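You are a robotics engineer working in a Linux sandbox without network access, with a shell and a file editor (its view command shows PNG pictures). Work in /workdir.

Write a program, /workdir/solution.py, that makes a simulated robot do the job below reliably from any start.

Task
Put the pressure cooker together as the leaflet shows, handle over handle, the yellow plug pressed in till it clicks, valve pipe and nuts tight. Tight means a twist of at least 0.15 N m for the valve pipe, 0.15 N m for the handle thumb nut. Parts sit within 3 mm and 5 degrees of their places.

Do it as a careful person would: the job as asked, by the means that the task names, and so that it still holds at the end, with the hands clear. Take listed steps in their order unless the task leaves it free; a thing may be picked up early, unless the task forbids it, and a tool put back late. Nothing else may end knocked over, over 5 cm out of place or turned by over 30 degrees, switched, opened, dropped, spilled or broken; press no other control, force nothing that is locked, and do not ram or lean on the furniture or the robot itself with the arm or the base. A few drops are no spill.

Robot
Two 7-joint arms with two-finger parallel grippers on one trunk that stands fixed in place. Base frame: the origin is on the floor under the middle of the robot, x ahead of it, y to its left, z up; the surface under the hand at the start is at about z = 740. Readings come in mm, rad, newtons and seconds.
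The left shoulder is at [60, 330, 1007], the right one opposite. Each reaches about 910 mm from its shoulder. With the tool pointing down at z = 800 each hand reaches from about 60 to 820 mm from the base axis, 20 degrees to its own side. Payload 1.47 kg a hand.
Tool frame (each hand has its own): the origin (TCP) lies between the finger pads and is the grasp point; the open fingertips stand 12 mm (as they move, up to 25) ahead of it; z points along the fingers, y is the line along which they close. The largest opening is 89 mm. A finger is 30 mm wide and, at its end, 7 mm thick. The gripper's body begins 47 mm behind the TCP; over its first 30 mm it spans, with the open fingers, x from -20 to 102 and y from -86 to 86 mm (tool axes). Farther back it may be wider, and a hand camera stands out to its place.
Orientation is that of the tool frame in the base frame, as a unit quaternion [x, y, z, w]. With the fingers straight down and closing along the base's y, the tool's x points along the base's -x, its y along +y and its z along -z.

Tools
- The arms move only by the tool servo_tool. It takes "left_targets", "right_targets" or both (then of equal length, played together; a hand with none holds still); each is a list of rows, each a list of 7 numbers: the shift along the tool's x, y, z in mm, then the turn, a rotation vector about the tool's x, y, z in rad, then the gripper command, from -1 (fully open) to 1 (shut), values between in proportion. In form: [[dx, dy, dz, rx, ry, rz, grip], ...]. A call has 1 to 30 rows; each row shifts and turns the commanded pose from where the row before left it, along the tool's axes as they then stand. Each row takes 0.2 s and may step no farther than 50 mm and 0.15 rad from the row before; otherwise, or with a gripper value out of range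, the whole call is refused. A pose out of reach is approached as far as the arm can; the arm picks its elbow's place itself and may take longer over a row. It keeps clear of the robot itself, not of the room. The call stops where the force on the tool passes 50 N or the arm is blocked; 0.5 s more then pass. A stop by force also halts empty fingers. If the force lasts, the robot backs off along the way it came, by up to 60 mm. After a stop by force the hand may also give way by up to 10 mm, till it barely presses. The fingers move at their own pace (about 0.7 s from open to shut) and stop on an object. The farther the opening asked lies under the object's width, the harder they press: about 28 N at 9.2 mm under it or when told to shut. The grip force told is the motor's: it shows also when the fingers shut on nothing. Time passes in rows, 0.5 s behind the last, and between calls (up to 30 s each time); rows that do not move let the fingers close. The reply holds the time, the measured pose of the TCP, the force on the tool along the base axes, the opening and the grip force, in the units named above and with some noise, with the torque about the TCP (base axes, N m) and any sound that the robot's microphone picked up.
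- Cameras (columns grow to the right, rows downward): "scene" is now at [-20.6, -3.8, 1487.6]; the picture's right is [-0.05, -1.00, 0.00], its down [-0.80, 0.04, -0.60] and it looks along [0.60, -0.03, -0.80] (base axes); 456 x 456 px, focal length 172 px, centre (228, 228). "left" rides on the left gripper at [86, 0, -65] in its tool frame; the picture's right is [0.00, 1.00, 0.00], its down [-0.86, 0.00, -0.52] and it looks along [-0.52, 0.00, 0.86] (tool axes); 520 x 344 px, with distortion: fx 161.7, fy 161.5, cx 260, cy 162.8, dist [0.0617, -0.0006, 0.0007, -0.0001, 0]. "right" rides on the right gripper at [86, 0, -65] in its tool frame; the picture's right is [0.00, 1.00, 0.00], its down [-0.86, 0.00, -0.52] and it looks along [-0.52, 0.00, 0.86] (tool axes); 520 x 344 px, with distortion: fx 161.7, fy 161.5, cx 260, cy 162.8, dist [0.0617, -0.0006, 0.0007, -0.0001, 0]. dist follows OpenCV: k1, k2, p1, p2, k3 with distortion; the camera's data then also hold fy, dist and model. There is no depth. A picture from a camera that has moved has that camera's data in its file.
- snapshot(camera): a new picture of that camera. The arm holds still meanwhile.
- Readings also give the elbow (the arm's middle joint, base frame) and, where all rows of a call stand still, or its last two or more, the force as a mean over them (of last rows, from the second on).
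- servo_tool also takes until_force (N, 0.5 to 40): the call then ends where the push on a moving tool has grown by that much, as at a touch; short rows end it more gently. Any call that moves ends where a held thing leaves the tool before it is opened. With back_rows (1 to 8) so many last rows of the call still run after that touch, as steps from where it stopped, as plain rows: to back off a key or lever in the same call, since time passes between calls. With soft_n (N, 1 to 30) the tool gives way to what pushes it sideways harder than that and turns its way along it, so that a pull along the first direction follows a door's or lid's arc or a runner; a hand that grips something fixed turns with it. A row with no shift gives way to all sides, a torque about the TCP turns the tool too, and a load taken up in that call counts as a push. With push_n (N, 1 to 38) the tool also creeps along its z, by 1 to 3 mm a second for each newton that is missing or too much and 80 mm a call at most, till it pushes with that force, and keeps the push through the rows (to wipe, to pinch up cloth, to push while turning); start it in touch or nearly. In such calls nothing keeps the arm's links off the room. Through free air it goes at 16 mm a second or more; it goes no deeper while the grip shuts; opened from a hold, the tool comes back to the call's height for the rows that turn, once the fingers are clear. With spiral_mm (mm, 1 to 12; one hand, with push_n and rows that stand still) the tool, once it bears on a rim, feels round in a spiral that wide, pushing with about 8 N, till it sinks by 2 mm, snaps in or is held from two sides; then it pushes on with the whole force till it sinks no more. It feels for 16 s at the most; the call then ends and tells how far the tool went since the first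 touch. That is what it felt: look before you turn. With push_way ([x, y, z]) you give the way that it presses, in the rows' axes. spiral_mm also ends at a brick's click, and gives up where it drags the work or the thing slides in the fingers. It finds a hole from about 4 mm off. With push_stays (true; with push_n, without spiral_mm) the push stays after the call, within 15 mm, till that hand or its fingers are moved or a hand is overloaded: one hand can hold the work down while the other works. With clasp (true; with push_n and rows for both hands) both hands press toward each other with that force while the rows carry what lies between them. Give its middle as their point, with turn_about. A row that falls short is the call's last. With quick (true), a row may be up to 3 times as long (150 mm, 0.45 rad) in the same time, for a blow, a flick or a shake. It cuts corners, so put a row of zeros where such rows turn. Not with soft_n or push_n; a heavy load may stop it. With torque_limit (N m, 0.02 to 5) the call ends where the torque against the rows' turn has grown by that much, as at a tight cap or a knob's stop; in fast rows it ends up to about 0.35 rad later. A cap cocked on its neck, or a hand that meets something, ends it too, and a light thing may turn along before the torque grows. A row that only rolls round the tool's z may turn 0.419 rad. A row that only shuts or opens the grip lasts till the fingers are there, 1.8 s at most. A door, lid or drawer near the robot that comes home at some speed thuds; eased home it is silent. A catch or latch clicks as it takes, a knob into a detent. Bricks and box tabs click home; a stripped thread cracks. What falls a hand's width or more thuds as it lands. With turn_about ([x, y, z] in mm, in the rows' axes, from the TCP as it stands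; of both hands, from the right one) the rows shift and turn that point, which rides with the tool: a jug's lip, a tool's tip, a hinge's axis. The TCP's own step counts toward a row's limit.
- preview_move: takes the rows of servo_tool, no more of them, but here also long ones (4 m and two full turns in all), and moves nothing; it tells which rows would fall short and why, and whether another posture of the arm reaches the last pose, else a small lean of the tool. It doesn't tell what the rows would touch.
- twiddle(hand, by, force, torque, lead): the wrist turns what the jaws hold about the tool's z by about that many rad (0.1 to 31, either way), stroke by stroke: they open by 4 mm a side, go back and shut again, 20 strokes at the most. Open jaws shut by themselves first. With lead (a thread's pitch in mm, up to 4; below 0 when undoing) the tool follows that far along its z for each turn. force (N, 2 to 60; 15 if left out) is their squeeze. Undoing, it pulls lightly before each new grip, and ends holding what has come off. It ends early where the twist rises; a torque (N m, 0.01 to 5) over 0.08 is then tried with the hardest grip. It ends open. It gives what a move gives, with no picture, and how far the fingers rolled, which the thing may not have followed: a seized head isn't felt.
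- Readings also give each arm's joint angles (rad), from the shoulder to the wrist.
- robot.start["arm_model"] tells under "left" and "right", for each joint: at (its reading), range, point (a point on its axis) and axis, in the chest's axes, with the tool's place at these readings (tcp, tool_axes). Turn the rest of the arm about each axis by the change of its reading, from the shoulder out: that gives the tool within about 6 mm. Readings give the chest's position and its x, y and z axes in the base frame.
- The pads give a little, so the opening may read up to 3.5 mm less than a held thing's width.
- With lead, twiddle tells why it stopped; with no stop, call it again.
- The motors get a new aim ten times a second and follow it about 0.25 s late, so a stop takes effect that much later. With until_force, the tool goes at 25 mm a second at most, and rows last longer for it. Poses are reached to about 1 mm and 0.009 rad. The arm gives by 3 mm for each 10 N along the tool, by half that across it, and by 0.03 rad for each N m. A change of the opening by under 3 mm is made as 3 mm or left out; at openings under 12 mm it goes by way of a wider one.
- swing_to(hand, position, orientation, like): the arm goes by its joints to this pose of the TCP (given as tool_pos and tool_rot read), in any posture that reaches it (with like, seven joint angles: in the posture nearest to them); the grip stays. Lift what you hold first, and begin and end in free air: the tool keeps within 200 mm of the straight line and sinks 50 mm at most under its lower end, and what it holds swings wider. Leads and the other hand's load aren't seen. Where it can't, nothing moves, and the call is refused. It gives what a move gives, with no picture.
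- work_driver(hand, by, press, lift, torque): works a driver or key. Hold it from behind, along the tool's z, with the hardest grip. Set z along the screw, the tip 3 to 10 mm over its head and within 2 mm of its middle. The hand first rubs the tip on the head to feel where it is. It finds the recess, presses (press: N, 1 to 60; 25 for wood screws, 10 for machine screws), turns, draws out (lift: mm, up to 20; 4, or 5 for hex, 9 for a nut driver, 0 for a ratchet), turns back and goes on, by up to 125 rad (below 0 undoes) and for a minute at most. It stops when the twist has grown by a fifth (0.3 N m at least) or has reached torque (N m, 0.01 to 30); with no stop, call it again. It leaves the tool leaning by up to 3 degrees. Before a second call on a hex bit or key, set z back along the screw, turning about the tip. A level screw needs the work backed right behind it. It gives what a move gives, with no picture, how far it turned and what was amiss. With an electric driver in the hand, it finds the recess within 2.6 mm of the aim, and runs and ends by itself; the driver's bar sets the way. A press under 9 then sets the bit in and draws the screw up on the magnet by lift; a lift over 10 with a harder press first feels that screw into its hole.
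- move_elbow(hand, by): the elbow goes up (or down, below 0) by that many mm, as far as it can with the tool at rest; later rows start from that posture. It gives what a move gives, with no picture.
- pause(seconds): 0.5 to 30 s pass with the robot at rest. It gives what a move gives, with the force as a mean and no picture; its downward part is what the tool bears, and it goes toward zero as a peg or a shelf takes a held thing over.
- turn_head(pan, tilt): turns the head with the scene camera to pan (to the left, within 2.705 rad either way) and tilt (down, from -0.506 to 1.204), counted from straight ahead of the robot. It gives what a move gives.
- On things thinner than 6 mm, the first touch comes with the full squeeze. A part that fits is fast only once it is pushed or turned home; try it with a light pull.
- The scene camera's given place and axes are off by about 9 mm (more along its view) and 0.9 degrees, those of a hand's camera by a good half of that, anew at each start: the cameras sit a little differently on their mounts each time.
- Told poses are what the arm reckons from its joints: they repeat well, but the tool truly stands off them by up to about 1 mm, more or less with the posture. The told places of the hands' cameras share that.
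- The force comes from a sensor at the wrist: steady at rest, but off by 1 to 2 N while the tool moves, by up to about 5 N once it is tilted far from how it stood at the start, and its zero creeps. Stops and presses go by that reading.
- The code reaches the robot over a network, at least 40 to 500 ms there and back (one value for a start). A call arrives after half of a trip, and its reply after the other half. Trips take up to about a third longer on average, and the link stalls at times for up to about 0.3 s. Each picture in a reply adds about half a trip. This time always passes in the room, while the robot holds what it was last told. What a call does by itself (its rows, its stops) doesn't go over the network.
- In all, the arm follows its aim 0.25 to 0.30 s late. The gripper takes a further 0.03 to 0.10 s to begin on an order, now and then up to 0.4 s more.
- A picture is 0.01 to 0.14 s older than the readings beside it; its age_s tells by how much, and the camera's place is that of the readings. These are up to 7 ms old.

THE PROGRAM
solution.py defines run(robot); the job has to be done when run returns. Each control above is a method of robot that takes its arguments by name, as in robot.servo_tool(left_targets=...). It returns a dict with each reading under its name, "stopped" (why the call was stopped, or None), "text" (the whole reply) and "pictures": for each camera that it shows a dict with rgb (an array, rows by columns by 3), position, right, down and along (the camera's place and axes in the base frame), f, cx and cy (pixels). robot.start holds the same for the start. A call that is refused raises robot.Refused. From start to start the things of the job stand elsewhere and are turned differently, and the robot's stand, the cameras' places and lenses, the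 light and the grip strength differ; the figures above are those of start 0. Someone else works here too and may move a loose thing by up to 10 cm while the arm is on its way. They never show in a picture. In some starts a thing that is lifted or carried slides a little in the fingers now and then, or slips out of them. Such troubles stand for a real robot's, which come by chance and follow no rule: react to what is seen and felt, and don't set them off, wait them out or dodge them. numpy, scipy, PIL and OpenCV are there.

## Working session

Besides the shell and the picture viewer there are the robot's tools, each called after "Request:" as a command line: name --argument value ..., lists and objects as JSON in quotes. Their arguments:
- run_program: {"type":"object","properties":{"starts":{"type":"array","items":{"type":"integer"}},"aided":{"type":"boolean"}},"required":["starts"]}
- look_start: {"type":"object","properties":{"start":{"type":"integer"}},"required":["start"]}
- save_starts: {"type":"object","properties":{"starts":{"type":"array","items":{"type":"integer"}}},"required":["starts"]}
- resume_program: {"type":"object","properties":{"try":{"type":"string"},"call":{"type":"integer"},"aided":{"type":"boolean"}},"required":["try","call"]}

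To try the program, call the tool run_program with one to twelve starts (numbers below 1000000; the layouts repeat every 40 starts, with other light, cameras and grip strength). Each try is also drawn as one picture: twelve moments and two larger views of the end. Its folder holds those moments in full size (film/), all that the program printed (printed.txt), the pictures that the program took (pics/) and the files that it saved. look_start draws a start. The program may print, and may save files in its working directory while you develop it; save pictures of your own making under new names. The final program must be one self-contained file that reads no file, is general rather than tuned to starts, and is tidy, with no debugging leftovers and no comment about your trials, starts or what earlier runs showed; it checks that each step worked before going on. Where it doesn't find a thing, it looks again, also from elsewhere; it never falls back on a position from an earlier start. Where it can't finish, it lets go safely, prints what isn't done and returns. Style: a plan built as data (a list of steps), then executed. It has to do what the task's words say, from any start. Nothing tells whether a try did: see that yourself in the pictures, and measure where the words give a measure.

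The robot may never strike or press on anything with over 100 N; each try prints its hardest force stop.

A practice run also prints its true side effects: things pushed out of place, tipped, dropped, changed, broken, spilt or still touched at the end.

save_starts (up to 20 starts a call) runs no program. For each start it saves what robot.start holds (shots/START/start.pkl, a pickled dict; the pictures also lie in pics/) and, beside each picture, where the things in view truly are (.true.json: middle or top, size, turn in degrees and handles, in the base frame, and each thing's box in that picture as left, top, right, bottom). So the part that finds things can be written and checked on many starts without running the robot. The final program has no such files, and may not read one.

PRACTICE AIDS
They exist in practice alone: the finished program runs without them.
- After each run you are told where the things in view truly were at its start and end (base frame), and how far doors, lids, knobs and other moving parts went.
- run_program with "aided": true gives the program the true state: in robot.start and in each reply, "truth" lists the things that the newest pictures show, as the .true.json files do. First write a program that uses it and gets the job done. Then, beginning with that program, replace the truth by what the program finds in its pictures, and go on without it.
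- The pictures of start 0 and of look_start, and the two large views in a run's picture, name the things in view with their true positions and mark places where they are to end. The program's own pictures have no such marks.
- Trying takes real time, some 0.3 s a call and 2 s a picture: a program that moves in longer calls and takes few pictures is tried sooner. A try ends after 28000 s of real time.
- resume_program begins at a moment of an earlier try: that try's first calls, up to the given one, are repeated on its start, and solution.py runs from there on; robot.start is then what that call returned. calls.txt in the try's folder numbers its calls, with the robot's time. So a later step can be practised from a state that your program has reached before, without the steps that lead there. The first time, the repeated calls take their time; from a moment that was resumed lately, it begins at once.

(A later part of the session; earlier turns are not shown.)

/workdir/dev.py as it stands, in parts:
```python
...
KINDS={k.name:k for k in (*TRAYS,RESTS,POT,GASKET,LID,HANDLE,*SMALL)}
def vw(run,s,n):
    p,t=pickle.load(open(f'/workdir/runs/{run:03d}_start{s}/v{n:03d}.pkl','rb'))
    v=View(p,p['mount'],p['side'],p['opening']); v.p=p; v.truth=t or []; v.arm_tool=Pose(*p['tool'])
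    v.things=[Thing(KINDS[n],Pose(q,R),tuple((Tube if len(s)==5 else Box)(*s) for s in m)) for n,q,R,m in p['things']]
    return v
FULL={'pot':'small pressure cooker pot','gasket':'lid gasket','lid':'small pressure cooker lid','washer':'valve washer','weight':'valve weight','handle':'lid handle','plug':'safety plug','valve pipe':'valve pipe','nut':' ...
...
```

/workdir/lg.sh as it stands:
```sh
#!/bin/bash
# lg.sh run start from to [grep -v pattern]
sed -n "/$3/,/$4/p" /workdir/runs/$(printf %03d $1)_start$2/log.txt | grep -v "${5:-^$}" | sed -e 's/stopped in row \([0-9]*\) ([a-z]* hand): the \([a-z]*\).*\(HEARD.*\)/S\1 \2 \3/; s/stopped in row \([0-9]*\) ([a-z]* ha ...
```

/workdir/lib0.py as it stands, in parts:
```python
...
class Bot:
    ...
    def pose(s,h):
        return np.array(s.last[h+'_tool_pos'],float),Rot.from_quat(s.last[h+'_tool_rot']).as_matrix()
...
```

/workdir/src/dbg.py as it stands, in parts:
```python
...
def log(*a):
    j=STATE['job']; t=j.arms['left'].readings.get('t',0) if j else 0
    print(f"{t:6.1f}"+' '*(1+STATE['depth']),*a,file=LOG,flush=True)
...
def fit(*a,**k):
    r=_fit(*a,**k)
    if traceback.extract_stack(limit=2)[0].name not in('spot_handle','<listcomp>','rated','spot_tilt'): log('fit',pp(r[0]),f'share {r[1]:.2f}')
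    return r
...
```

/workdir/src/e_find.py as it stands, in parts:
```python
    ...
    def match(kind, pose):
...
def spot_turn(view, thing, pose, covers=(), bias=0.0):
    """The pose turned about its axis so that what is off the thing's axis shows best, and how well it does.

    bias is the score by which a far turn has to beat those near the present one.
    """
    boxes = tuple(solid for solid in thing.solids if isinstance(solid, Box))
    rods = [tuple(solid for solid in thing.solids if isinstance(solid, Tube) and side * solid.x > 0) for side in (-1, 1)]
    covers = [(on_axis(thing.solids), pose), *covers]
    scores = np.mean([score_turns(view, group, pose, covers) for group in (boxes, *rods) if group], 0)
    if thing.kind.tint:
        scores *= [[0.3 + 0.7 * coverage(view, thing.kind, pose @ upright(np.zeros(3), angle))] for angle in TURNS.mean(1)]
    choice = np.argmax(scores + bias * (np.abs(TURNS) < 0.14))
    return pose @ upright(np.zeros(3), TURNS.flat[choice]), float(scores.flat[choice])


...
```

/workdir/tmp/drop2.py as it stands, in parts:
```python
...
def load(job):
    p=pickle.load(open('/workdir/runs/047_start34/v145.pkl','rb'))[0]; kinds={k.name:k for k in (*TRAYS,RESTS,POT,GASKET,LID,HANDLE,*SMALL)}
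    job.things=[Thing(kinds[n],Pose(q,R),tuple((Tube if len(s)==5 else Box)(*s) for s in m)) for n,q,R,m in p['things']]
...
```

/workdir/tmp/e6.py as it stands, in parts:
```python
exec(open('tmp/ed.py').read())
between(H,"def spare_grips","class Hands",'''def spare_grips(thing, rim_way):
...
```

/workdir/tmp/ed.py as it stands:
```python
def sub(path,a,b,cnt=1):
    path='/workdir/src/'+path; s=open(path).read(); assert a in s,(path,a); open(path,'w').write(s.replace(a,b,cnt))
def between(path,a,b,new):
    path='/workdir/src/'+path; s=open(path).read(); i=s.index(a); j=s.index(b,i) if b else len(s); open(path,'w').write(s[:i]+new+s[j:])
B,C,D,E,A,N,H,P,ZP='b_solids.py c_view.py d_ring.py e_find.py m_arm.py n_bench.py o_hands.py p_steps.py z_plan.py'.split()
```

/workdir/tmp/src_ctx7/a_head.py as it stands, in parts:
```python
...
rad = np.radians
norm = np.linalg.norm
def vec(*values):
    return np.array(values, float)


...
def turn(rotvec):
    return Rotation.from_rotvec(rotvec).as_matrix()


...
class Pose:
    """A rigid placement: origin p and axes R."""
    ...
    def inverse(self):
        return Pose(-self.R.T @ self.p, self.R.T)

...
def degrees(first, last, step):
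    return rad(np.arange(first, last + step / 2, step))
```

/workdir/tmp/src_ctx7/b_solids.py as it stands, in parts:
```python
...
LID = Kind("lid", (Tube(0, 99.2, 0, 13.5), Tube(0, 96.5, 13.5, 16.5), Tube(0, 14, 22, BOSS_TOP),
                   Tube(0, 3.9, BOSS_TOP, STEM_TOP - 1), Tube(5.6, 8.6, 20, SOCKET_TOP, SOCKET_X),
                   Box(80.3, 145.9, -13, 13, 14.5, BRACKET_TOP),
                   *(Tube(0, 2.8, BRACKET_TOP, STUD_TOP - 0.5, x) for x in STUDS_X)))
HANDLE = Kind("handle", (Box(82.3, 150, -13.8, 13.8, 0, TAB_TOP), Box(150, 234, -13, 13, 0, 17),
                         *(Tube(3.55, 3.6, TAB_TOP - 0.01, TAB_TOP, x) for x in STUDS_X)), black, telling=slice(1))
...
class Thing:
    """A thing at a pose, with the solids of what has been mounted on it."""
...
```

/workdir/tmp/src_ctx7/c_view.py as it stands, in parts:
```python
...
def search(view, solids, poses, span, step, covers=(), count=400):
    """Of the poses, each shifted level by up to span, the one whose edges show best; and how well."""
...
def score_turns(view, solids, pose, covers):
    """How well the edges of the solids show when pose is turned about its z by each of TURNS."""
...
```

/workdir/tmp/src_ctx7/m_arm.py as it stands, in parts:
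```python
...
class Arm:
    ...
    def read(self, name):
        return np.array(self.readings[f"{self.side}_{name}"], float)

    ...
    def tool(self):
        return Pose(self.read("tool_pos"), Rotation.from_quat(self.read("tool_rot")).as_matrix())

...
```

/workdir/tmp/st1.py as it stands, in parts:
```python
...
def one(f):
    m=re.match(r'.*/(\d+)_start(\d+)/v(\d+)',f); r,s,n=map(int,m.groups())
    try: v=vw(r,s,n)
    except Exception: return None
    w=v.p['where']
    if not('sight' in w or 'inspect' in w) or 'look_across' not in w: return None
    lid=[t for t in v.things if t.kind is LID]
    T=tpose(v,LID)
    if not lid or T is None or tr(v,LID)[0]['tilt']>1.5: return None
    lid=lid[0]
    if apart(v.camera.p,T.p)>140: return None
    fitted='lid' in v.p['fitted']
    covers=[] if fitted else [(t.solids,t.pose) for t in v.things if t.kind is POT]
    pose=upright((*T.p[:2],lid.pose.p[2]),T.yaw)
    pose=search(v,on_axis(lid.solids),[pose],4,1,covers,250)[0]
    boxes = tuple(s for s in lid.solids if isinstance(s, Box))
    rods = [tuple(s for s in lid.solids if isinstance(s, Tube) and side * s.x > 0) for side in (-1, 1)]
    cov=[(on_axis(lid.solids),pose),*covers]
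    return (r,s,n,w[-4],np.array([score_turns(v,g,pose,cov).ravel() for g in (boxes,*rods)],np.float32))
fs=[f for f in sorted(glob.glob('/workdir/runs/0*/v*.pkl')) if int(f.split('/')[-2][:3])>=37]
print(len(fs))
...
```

```bash
cd /workdir && cp -r src tmp/src_ctx8 && python3 - <<'E'
exec(open('tmp/ed.py').read())
sub(E,'''    scores = np.mean([score_turns(view, group, pose, covers) for group in (boxes, *rods) if group], 0)
''','''    scores = score_turns(view, boxes, pose, covers)
    if all(rods):
        scores = scores / 2 + sum(score_turns(view, group, pose, covers) for group in rods) / 4
''')
E
W=150 ./lg.sh 51 38 "===== set the lid" "> mend_lid" "coverage" | head -64
```

```text
 245.1 ===== set the lid on
 245.1 > find pot left
 260.6 . left  [479.8 54.8 998.3] F [-0.5 0.5 -0.1] Tz 0.0 w 59.5 
 262.3 look #30 left [479.8,54.7,998.1] y29.9 t180 w 59.5 | 
 262.3 spot_turn 120 score 0.38
 262.3 fit [563.2,39.5,740.0] y120.3 t0 share 0.70
 262.3 < find pot [563.2,39.5,740.0] y120.3 t0
 262.3 > find lid left
 270.1 look #31 left [667.1,270.1,892.9] y81.9 t180 w 59.5 | 
 270.1 spot_turn 172 score 0.42
 270.1 fit [731.5,329.3,744.0] y171.7 t0 share 0.82
 270.1 < find lid [731.5,329.3,744.0] y171.7 t0
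 270.1 > take left lid [731.5,329.3,744.0] y171.7 t0 ([731.5,329.3,791.6] y-8.3 t180,56,27.90)
 273.0 . left  [667.1 270.1 892.9] F [-0.8 0.5 -0.3] Tz 0.02 w 55.7 
 279.5 look #32 left [731.3,329.9,823.8] y-8.0 t180 w 55.7 | lid[708,333,767]y172t0
 279.5 fit [732.2,329.3,744.0] y171.9 t0 share 0.70
 282.6 . left {uf: 5} [730.9 329.8 794.9] F [-0.4 0.4 -0.1] Tz 0.01 w 55.7 
 285.4 . left {uf: 4} [731.8 329.2 791. ] F [-0.8 0.4 -0.1] Tz 0.02 w 55.7 
 287.7 . left  [732. 329.2 791.5] F [-1.1 0. -0.2] Tz -0.06 w 28.1 
 287.7 < take [-0.5,0.0,47.5] y179.8 t180
 294.2 look #33 left [563.6,38.5,936.5] y-59.9 t180 w 28.1 | gasket[563,40,861]y-90t0 lid[552,59,905]y121t4
 294.2 > insert [563.2,39.5,853.3] y120.3 t0 seat lid
 300.8 . left {uf: 5} [563.7 39.4 906.9] F [-0.3 -0.4 -1.9] Tz 0.06 w 28.1 S11 force
 311.5 . left {uf: 5} [562.6 37.7 906.9] F [-0.7 0. -2.2] Tz 0.04 w 28.1 S9 force
 322.5 . left {uf: 5} [561.6 39.3 906.7] F [-0.5 0.1 -2.2] Tz -0.06 w 28.1 S9 force
 333.0 . left {uf: 5} [565.1 38.5 906.6] F [-0.9 0.5 -2.4] Tz 0.01 w 28.1 S9 force
 343.7 . left {uf: 5} [563.4 40.7 906.8] F [-0.9 -0.2 -2.5] Tz 0.02 w 28.1 S9 force
 350.4 . left {uf: 5} [565. 35.7 906.6] F [-0.8 0. -2.7] Tz 0.0 w 28.1 S9 force
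 356.1 . left {uf: 5} [565.2 40.3 907. ] F [-1.3 -0.7 -2.4] Tz -0.01 w 28.1 S9 force
 362.8 . left {uf: 5} [561.6 41. 908.1] F [-0.1 -0.7 -3.1] Tz -0.03 w 28.1 S9 force
 368.3 . left {uf: 5} [561. 37.6 906.8] F [ 1.8 -0.2 -2.3] Tz -0.08 w 28.1 S10 force
 379.4 . left {uf: 5} [563. 35.1 906.6] F [-0.9 0.2 -2.1] Tz -0.01 w 28.1 S9 force
 389.4 . left {uf: 5} [563.7 42.5 910.6] F [-0.8 -1.1 -2.8] Tz 0.0 w 28.1 S6 force
 397.3 . left {uf: 5} [567.3 38.2 906.9] F [-1.1 0. -2.9] Tz -0.02 w 28.1 S8 force
 403.8 . left {uf: 5} [559.7 39.7 909.5] F [ 0.2 -0.2 -3.8] Tz -0.02 w 28.1 S7 force
 412.9 . left {uf: 5} [566.3 42.6 912. ] F [-1.5 -0.1 -3.3] Tz 0.02 w 28.1 S6 force
 419.8 . left {uf: 5} [567.7 39.9 908.3] F [-1. 0.1 -3. ] Tz -0.02 w 28.1 S9 force
 425.4 . left {uf: 5} [560.8 35.5 914.7] F [-0.5 0.8 1.7] Tz -0.01 w 7.7 S4 force
 425.4 ! insert Trouble(the lid slipped out of the fingers)
 425.4 !!!!! set the lid on Trouble(the lid slipped out of the fingers)
 425.4 > recover
 425.4 > back_off
 426.9 . left  [561.1 35.6 914.5] F [-0.2 0.8 1.6] Tz -0.01 w 19.9 
 428.9 ===== set the lid on
 428.9 > find pot left
 434.3 look #34 left [477.8,52.1,997.2] y30.4 t180 w 19.9 | 
 434.3 spot_turn 116 score 0.26
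 434.3 fit [546.2,41.5,740.0] y115.9 t0 share 0.35
 438.5 look #35 left [477.8,52.0,997.2] y30.4 t180 w 19.9 | 
 438.5 spot_turn 116 score 0.26
 438.5 fit [546.3,41.3,740.0] y115.8 t0 share 0.33
 438.5 > survey [0. 0. 0.]
 444.0 look #36 left [561.4,328.8,1028.1] y-0.1 t160 w 19.9 | 
 447.9 . right  [ 560.3 -322.2 1028.9] F [ 0. -0.5 0.3] Tz 0.03 w 19.9 
 449.5 look #37 right [560.3,-322.5,1028.9] y0.0 t160 w 19.9 | 
 453.4 . left  [ 401.5 449.2 1019.5] F [-0.9 0.1 -0.5] Tz -0.01 w 19.9 
 456.5 . right  [ 579.7 -1.9 1058.1] F [-0.2 -0.4 -0.4] Tz 0.03 w 19.9 
 458.0 look #38 right [579.6,-2.0,1058.3] y0.0 t160 w 19.9 | 
 458.0 spot_turn 120 score 0.27
 458.0 spot_turn 48 score 0.10
 458.0 fit [664.5,-285.0,740.0] y-0.0 t0 share 0.86
 458.0 fit [679.3,336.1,740.0] y-8.3 t0 share 0.65
 458.0 small 
 458.0 small nut[674.9,-292.3,752.0]t0 nut[580.5,-266.8,754.5]t90 washer[739.8,-250.0,753.5]t0 plug[545.3,-297.3,753.8]t0
```

```bash
cd /workdir && for r in runs/037_* runs/044_* runs/051_*; do echo -n "$(basename $r): "; awk '/===== set the lid/{f=1} f&&/> take/{split($0,a," y"); printf "lid y%s grip y%s ", substr(a[2],1,6), substr(a[3],1,6)} f&&/< insert/{print $4; exit} f&&/! insert/{print "fail"; exit}' $r/log.txt; done | cut -c1-110
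```

```text
037_start1: lid y-177.3 grip y30.0 t -0.19
037_start10: lid y175.9  grip y30.0 t -0.10
037_start11: lid y-179.7 grip y30.0 t 0.00
037_start12: lid y26.5 t grip y-45.0  -0.30
037_start15: lid y178.8  grip y30.0 t -0.20
037_start16: lid y173.4  grip y30.0 t -0.20
037_start17: lid y163.3  grip y15.0 t -0.40
037_start21: lid y-178.4 grip y30.0 t 0.80
037_start4: lid y-162.6 grip y45.0 t -0.40
037_start6: lid y180.0  grip y30.0 t -1.20
037_start7: lid y179.0  grip y30.0 t -0.30
037_start9: lid y176.6  grip y30.0 t -1.00
044_start12: lid y26.5 t grip y-123.5 -0.40
044_start17: lid y163.1  grip y-16.9  fail
044_start18: lid y-170.4 grip y9.6 t1 -0.30
044_start19: lid y-175.9 grip y4.1 t1 -0.50
044_start20: lid y56.7 t grip y-123.3 -0.30
044_start23: lid y172.8  grip y-7.2 t -0.30
044_start24: lid y-173.4 grip y6.6 t1 -0.30
044_start25: lid y-160.2 grip y19.8 t -0.40
044_start26: lid y-170.1 grip y9.9 t1 2.60
044_start27: lid y176.5  grip y-3.5 t -0.40
044_start28: lid y-176.9 grip y3.1 t1 -0.10
044_start29: 051_start12: lid y26.6 t grip y-123.4 -0.30
051_start20: lid y57.1 t grip y-122.9 -0.10
051_start24: lid y-173.2 grip y6.8 t1 -0.50
051_start25: lid y-160.2 grip y19.8 t -0.30
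051_start29: lid y162.9  grip y-17.1  -0.50
051_start32: lid y108.7  grip y-71.3  -0.20
051_start33: lid y178.7  grip y-1.3 t -0.40
051_start34: lid y-86.9  grip y93.1 t -3.10
051_start37: lid y-179.3 grip y0.7 t1 -0.20
051_start38: lid y171.7  grip y-8.3 t fail
051_start39: lid y-175.4 grip y4.6 t1 -1.80
051_start5: lid y-174.7 grip y5.3 t1 -0.70
```

```bash
cd /workdir && cat > tmp/sl2.py <<'E'
exec(open('dev.py').read())
import re
rows=[]
for f in sorted(glob.glob('/workdir/runs/0*/v*.pkl')):
    r,s,n=map(int,re.match(r'.*/(\d+)_start(\d+)/v(\d+)',f).groups())
    if r<30: continue
    p,t=pickle.load(open(f,'rb'))
    if 'carry' not in p.get('where',[]) or not p.get('load'): continue
    kind=KINDS[p['load'][0]]; tool=Pose(*p['tool']); pose=tool@Pose(*p['load'][1:])
    mid=Thing(kind,pose).middle
    c=[x for x in (t or []) if x['name']==FULL[kind.name]]
    if not c: rows.append((kind.name,r,s,n,None,None)); continue
    c=min(c,key=lambda x:norm(np.array(x['centre'])-mid))
    rows.append((kind.name,r,s,n,tool.R.T@(np.array(c['centre'])-mid),c['tilt']))
pickle.dump(rows,open('tmp/sl2.pkl','wb'))
for k in sorted({x[0] for x in rows}):
    R=[x for x in rows if x[0]==k and x[4] is not None]
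    if not R: print(k,'none'); continue
    D=np.array([x[4] for x in R]); med=np.median(D,0); T=np.array([x[5] for x in R])
    print(k,len(R),'of',sum(x[0]==k for x in rows),'med',med,'mad',np.median(np.abs(D-med),0),'tilt',np.percentile(T,[50,80,90]))
    print('   ',' '.join(f"{x[1]}/{x[2]}#{x[3]}{(x[4]-med).round(1).tolist()}t{x[5]:.0f}".replace(', ',',') for x in R if norm(x[4]-med)>2.2 or x[5]>2.5+np.median(T)))
E
python3 tmp/sl2.py | cut -c1-700
```

```text
gasket 62 of 62 med [ 0.11 -0.33  0.11] mad [0.61 0.59 0.31] tilt [0. 0. 1.]
    33/13#15[-3.2,-0.3,-0.4]t0 35/2#15[-1.9,-1.4,1.0]t0 37/16#15[2.6,-1.5,-0.3]t0 44/17#15[0.9,-0.6,3.4]t1 44/18#15[-0.8,-2.5,-0.3]t0 44/28#47[1.9,-1.5,0.1]t0 51/39#17[-0.6,-0.6,10.9]t4
handle 46 of 46 med [-0.65  0.05 -0.14] mad [0.42 0.48 0.44] tilt [0. 0. 3.]
    32/3#56[0.4,-0.6,2.6]t5 33/22#82[-0.5,0.8,4.2]t6 33/3#56[-0.1,0.2,3.9]t0 33/7#78[-0.5,1.2,1.4]t3 37/9#79[-1.3,-2.0,0.1]t0 44/17#77[0.3,-0.2,1.2]t3 44/18#74[2.4,0.2,-0.4]t0 44/26#67[-0.0,-0.6,2.4]t4 44/27#77[-0.1,-0.4,0.8]t3 51/29#74[-0.3,-0.7,1.9]t3 51/34#97[0.4,-1.1,1.2]t3
lid 65 of 65 med [-0.26  0.1  -0.3 ] mad [0.34 0.43 0.27] tilt [0. 0. 1.]
    33/13#28[0.0,-0.9,2.5]t2 33/22#32[-0.1,1.0,5.6]t2 33/30#28[0.5,-0.1,2.8]t1 44/17#31[1.1,2.1,8.3]t6 44/26#31[0.8,0.8,3.5]t2 51/38#33[0.6,-0.3,7.3]t4
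nut 77 of 77 med [-0.17  0.03 -0.1 ] mad [0.51 0.32 0.4 ] tilt [0. 0. 0.]
    32/5#83[0.5,-0.1,3.3]t0 33/30#68[0.6,-0.3,3.6]t0 37/4#67[1.0,-0.3,-1.4]t3 37/7#67[-0.3,-0.1,-3.0]t0
plug 60 of 60 med [-0.12 -0.04 -0.05] mad [0.43 0.41 0.45] tilt [0. 1. 1.]
    33/30#34[0.1,-0.0,-0.4]t3 35/12#45[3.3,-1.5,0.8]t0 35/12#49[2.9,-1.3,0.9]t0 35/12#53[2.6,-1.1,0.9]t1 35/12#57[3.5,-2.1,1.4]t0 35/12#61[2.9,-1.0,1.4]t1 35/2#34[-1.3,-0.6,2.8]t1 44/19#38[-0.9,2.4,-0.6]t1 44/20#57[-3.4,4.3,0.8]t0 44/24#74[1.8,-1.5,0.9]t0 51/12#42[2.3,-1.4,1.4]t1 51/20#42[1.5,3.9,0.2]t3 51/24#44[-0.8,-1.9,2.3]t0
valve pipe 49 of 49 med [ 0.12  0.06 -0.35] mad [0.61 0.29 0.39] tilt [0. 1. 1.]
    33/7#61[-1.6,0.2,1.8]t25 35/11#56[-3.9,0.5,-0.3]t2 37/7#48[-1.3,0.8,0.4]t3 51/20#56[-1.2,0.4,3.7]t0
washer 51 of 51 med [-0.03 -0.25  0.1 ] mad [0.5  0.49 0.31] tilt [0. 0. 0.]
    32/30#37[1.3,1.5,1.1]t0 44/24#87[-4.4,-0.0,-0.2]t0 44/26#45[-0.0,1.0,-0.9]t3 51/29#48[-0.5,0.2,-3.6]t0
weight 43 of 43 med [-0.31  0.09 -0.65] mad [0.51 0.44 0.21] tilt [0. 0. 0.]
    37/4#57[-1.1,-1.9,0.5]t1 44/17#72[-0.8,-0.4,2.9]t0 44/18#69[-0.4,-2.4,0.1]t0
```

```bash
cd /workdir && cat > tmp/pk.py <<'E'
import glob,re,collections,numpy as np
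D=collections.defaultdict(list)
for f in sorted(glob.glob('/workdir/runs/0*/log.txt')):
    r,s=map(int,re.match(r'.*/(\d+)_start(\d+)/',f).groups())
    if r<32: continue
    cur=None
    for l in open(f):
        m=re.search(r'> insert .* seat (.*)',l)
        if m: cur=(m[1].strip(),[]); continue
        if cur is None: continue
        m=re.search(r"until_force': [\d.]+\} \[([^\]]*)\]",l)
        if m: cur[1].append(float(m[1].split()[2]))
        m=re.search(r'< insert ([-\d.]+)',l)
        if m and cur[1]: D[cur[0]].append((r,s,np.array(cur[1])-cur[1][-1]+float(m[1]),True)); cur=None
        elif '! insert' in l:
            if cur[1]: D[cur[0]].append((r,s,np.array(cur[1])-cur[1][0],False))
            cur=None
for k,R in D.items():
    e=np.array([x[2][-1] for x in R if x[3]])
    print(k,len(R),'entered',np.percentile(e,[0,10,50,90,100]).round(1),'first',sum(len(x[2])==1 for x in R))
    for x in R:
        if len(x[2])>1: print(f"   {x[0]}/{x[1]}{'' if x[3] else ' FAIL'}",' '.join(f'{v:.1f}' for v in x[2][:14]),'..'*(len(x[2])>14),end=';')
    print()
E
python3 tmp/pk.py | cut -c1-1500
```

```text
lid 65 entered [-3.1 -1.  -0.3 -0.   2.6] first 61
   33/22 FAIL 0.0 0.4 0.0 0.2 0.2 1.1 0.0 0.2 0.0 1.7 1.2 0.1 7.4 7.4 ..;   35/7 4.7 -1.0 ;   44/17 FAIL 0.0 0.2 1.9 0.1 0.0 -0.2 1.6 0.0 0.1 2.2 0.0 5.0 1.2 1.2 ..;   51/38 FAIL 0.0 0.0 -0.2 -0.3 -0.1 -0.3 0.1 1.2 -0.1 -0.3 3.7 0.0 2.6 5.1 ..;
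plug 55 entered [-0.1  0.7  1.6  5.3  5.5] first 35
   32/5 5.7 1.2 ;   33/22 7.3 7.5 7.9 6.3 7.2 6.9 1.1 ;   35/14 6.3 5.7 5.9 5.6 6.7 6.9 1.1 ;   35/2 FAIL 0.0 -0.2 0.0 0.0 0.1 -0.3 -0.2 0.2 0.0 -0.7 0.1 -0.3 0.0 0.0 ..;   35/2 5.8 5.4 ;   35/36 6.0 6.9 5.7 1.4 ;   35/8 5.6 5.4 ;   37/12 6.5 6.3 7.2 6.5 6.0 6.4 8.3 1.6 ;   37/17 6.1 6.1 6.2 6.5 6.3 6.9 1.1 ;   37/9 5.8 1.5 ;   44/20 10.0 10.1 9.2 4.6 ;   44/23 6.2 6.7 7.2 7.1 6.9 7.2 7.3 1.8 ;   44/24 5.9 5.9 6.7 5.8 0.1 ;   44/27 6.2 6.7 6.1 6.0 7.0 6.0 6.7 5.5 7.4 5.9 6.0 4.8 ;   44/28 5.8 5.4 ;   51/20 5.9 6.1 6.2 6.2 6.2 6.0 6.0 5.2 ;   51/24 8.2 7.7 9.0 8.6 8.6 6.8 7.2 7.9 8.8 8.7 7.4 8.5 7.8 7.5 ..;   51/32 5.6 4.5 ;   51/37 7.5 7.1 7.8 9.2 6.7 6.7 6.7 6.1 6.4 9.0 6.6 6.9 8.5 8.7 ..;   51/39 5.7 6.3 6.4 7.1 1.4 ;
washer 51 entered [-0.1  0.4  0.9  3.1  4.7] first 36
   32/13 9.2 0.6 ;   32/30 9.5 0.8 ;   35/11 9.2 1.0 ;   35/14 9.4 -0.1 ;   35/2 9.1 1.7 ;   35/21 10.1 0.9 ;   35/36 9.4 10.9 9.6 9.5 9.7 9.5 10.0 10.2 9.3 9.1 0.7 ;   37/17 9.5 10.1 10.6 0.7 ;   44/17 10.0 9.8 10.2 10.6 0.6 ;   44/18 9.3 9.1 1.0 ;   44/23 9.0 1.3 ;   44/24 FAIL 0.0 -0.6 -0.5 -0.4 -0.5 0.0 -0.4 -0.3 -0.5 -1.9 -1.9 -0.9 -0.6 -2.3 ..;   44/24 8.2 0.5 ;   44/25 10.0 1.0 ;   51/5 9.9 3.5 ;
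valve pipe 49 entered [4.  4.8 5.  5.3 6.6] first 45
   33/30 6.8 4.9 ;   33/7 FAIL 0.0 0.8 0.8 1.0 0.3 0.2 0.6 0.6 0.8 0.9 1.2 -0.3 -0.4 -0.6 ..;   35/11 FAIL 0.0 0.3 0.2 2.1 0.5 2.4 0.2 0.7 0.8 3.8 0.5 3.3 3.9 4.0 ..;   51/20 FAIL 0.0 0.3 0.3 2.1 0.5 2.6 0.7 3.6 2.1 0.9 3.0 4.4 1.9 5.0 ..;
weight 43 entered [0.  0.6 0.8 1.5 3.5] first 31
   32/30 12.7 13.5 0.9 ;   33/7 13.0 13.1 13.6 14.0 0.6 ;   35/14 12.8 0.5 ;   35/31 13.2 13.9 0.6 ;   35/35 13.1 14.2 13.9 13.7 0.8 ;   37/16 12.9 0.9 ;   37/6 13.8 13.2 0.6 ;   44/18 13.7 0.7 ;   44/24 14.0 0.9 ;   44/27 13.7 1.5 ;   44/28 13.4 13.9 13.0 0.8 ;   51/20 9.4 1.8 ;
handle 46 entered [-0.6 -0.4 -0.2  3.6  5.5] first 32
   32/3 6.4 7.7 25.3 25.3 4.7 ;   32/5 FAIL 0.0 0.2 -0.2 -0.3 -0.2 -0.1 0.0 0.0 -0.2 -0.3 -0.2 -0.3 -0.4 -0.3 ..;   32/5 FAIL 0.0 -0.3 -0.4 -0.1 -0.1 -0.5 0.0 -0.2 -0.3 -0.2 -0.3 -0.4 -0.5 -0.3 ..;   33/22 FAIL 0.0 15.2 16.0 -2.6 0.7 16.3 15.2 -0.7 16.4 16.1 16.2 16.0 -3.0 16.5 ..;   35/21 FAIL 0.0 0.1 0.3 0.3 0.2 0.3 0.3 0.2 -0.3 0.1 0.1 0.1 0.0 0.0 ..;   37/15 23.6 23.5 -0.1 ;   37/16 23.6 23.7 23.8 23.5 23.4 -0.3 ;   37/9 23.4 -0.3 ;   44/18 23.3 23.3 23.3 24.1 23.9 23.4 23.6 24.0 24.0 24.0 23.9 23.8 0.0 ;   44/23 22.1 23.6 -0.4 ;   44/28 23.7 23.7 22.6 23.8 23.7 23.1 23.9 22.2 23.7 23.7 23.3 23.7 23.6 23.7 ..;   51/12 FAIL 0.0 -0.1 -0.1 0.1 0.0 0.2 0.0 -0.1 0.1 0.1 0.0 -0.2 0.1 -0.1 ..;   51/20 19.3 -0.1 ;   51/5 23.3 -0.4 ;
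nut 77 entered [ 3.4  5.4  9.5 10.8 11.6] first 76
   37/10 11.8 11.6 ;
```

```bash
cd /workdir && cat > tmp/hl.py <<'E'
exec(open('dev.py').read())
import time
rows=[x for x in pickle.load(open('tmp/sl2.pkl','rb')) if x[0]=='lid']
def refit(view,thing,tool,held):
    grip=held.inverse().p+held.inverse().R[:,2]*18
    starts=[tool@Pose(Z*z)@Pose(Z*18)@Pose(R=turn(Y*a))@Pose(-Z*18)@held for z in (0,4,8) for a in (0,-0.08,0.08)]
    fits=[fit([view],thing.solids,s,vec(2,1,6,0.05,0.12,0.05),(3,2,1.3),axes=tool.R,pivot=grip) for s in starts]
    return max(fits,key=lambda f:f[1]),fits[0]
E=[]
for _,r,s,n,d,tl in rows:
    v=vw(r,s,n); tool=v.arm_tool; held=Pose(*v.p['load'][1:]); t0=time.time()
    (pose,share),first=refit(v,Thing(LID,Pose()),tool,held)
    e=tool.R.T@(Thing(LID,pose).middle-Thing(LID,tool@held).middle); E.append([*(e-d),np.degrees(pose.tilt)-tl,share])
    if norm(d)>2.2 or norm(e)>2 or pose.tilt>rad(1.5): print(r,s,n,'true',d.round(1),tl,'fit',e.round(1),np.degrees(pose.tilt).round(1),round(share,2),round(first[1],2),round(time.time()-t0,1))
print(np.percentile(E,[0,10,50,90,100],0))
E
OMP_NUM_THREADS=1 python3 tmp/hl.py
```

```text
33 13 28 true [-0.2 -0.8  2.2] 2 fit [0.4 0.6 1.3] 1.6 0.65 0.65 0.3
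33 22 32 true [-0.4  1.1  5.3] 2 fit [0.  0.6 4.9] 1.2 0.69 0.62 0.3
33 30 28 true [ 0.3 -0.   2.5] 1 fit [ 0.  -0.1  2.9] 0.8 0.62 0.54 0.3
35 31 31 true [ 0.3  0.8 -0.2] 0 fit [ 0.1 -0.4 -0.2] 4.9 0.54 0.53 0.4
37 10 29 true [-1.   1.8 -1.3] 0 fit [ 0.5  1.2 -0.6] 0.2 0.69 0.69 0.3
37 21 30 true [ 0.4 -0.6  1.5] 2 fit [0.4 0.4 2.8] 3.4 0.72 0.63 0.3
44 17 31 true [0.8 2.2 8. ] 6 fit [0.7 0.  5.9] 4.8 0.56 0.5 0.4
44 26 31 true [0.5 0.9 3.2] 2 fit [-0.4  0.2  3.9] 1.5 0.58 0.52 0.4
51 38 33 true [ 0.4 -0.2  7. ] 4 fit [1.3 0.1 7.8] 4.0 0.75 0.46 0.4
[[-2.02 -2.17 -2.08 -1.17  0.54]
 [-0.24 -0.93 -0.86  0.    0.62]
 [ 0.7  -0.25 -0.32  0.31  0.73]
 [ 1.3   0.4   0.3   0.63  0.8 ]
 [ 1.61  1.32  1.26  4.88  0.81]]
```

```bash
cd /workdir && cat > tmp/hl.py <<'E'
exec(open('dev.py').read())
import time
def refit(view,thing,tool,held):
    starts=[tool@Pose(Z*(18+z),turn(Y*a))@Pose(-Z*18)@held for z in (0,4,8) for a in (0,-0.08,0.08)]
    fits=[fit([view],thing.solids,s,vec(2,1,6,0.05,0.12,0.05),(3,2,1.3),axes=tool.R,pivot=held.inverse()@(Z*18)) for s in starts]
    return max(fits,key=lambda f:f[1]+0.04*(f is fits[0])),fits[0]
for K in (HANDLE,LID):
  E=[]
  for _,r,s,n,d,tl in [x for x in pickle.load(open('tmp/sl2.pkl','rb')) if x[0]==K.name]:
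    v=vw(r,s,n); tool=v.arm_tool; held=Pose(*v.p['load'][1:]); t0=time.time()
    (pose,share),first=refit(v,Thing(K,Pose()),tool,held)
    e=tool.R.T@(Thing(K,pose).middle-Thing(K,tool@held).middle); E.append([*(e-d),np.degrees(pose.tilt)-tl,share])
    if norm(d)>2.5 or norm(e)>2.5 or pose.tilt>rad(2) or tl>2: print(r,s,n,'true',d.round(1),tl,'fit',e.round(1),np.degrees(pose.tilt).round(1),round(share,2),round(first[1],2))
  print(np.percentile(E,[0,10,50,90,100],0))
E
OMP_NUM_THREADS=1 python3 tmp/hl.py
```

```text
32 3 56 true [-0.3 -0.5  2.5] 5 fit [-0.6 -0.6  3.6] 4.6 0.9 0.9
33 22 82 true [-1.1  0.9  4.1] 6 fit [-0.6  0.6  4.8] 5.7 0.92 0.49
33 3 56 true [-0.8  0.3  3.8] 0 fit [-0.  -0.5  4.6] 0.8 0.89 0.57
33 7 78 true [-1.1  1.3  1.2] 3 fit [-0.1  0.2  1.9] 3.2 0.94 0.94
35 21 70 true [-2.   0.2  0.3] 0 fit [ 0.6  0.1 -0.1] 3.5 0.42 0.42
37 9 79 true [-1.9 -1.9 -0. ] 0 fit [-0.2 -1.3  0.1] 0.3 0.83 0.83
44 17 77 true [-0.3 -0.2  1. ] 3 fit [-0.3 -0.2  1.2] 2.8 0.9 0.9
44 26 67 true [-0.7 -0.5  2.2] 4 fit [-0.7 -0.5  3.1] 3.8 0.87 0.82
44 27 77 true [-0.7 -0.3  0.7] 3 fit [-0.3 -0.8  0.9] 2.6 0.92 0.92
51 29 74 true [-0.9 -0.6  1.8] 3 fit [-0.6 -0.3  2. ] 3.1 0.91 0.91
51 34 97 true [-0.3 -1.   1. ] 3 fit [-0.1 -0.6  1.8] 2.8 0.87 0.87
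[[-1.7  -1.16 -0.45 -0.44  0.42]
 [-0.3  -0.68  0.01 -0.19  0.77]
 [ 0.26 -0.06  0.75  0.49  0.89]
 [ 0.99  0.35  1.19  1.31  0.94]
 [ 2.59  0.58  2.54  3.46  0.95]]
33 22 32 true [-0.4  1.1  5.3] 2 fit [0.  0.6 4.9] 1.2 0.69 0.62
33 30 28 true [ 0.3 -0.   2.5] 1 fit [ 0.  -0.1  2.9] 0.8 0.62 0.54
37 21 30 true [ 0.4 -0.6  1.5] 2 fit [0.4 0.4 2.8] 3.4 0.72 0.63
44 17 31 true [0.8 2.2 8. ] 6 fit [0.7 0.  5.9] 4.8 0.56 0.5
44 26 31 true [0.5 0.9 3.2] 2 fit [-0.4  0.2  3.9] 1.5 0.58 0.52
51 38 33 true [ 0.4 -0.2  7. ] 4 fit [1.3 0.1 7.8] 4.0 0.75 0.46
[[-2.02 -2.17 -2.08 -1.17  0.53]
 [-0.22 -0.88 -0.86  0.    0.62]
 [ 0.7  -0.25 -0.32  0.31  0.73]
 [ 1.3   0.4   0.3   0.6   0.8 ]
 [ 1.61  1.32  1.26  1.39  0.81]]
```

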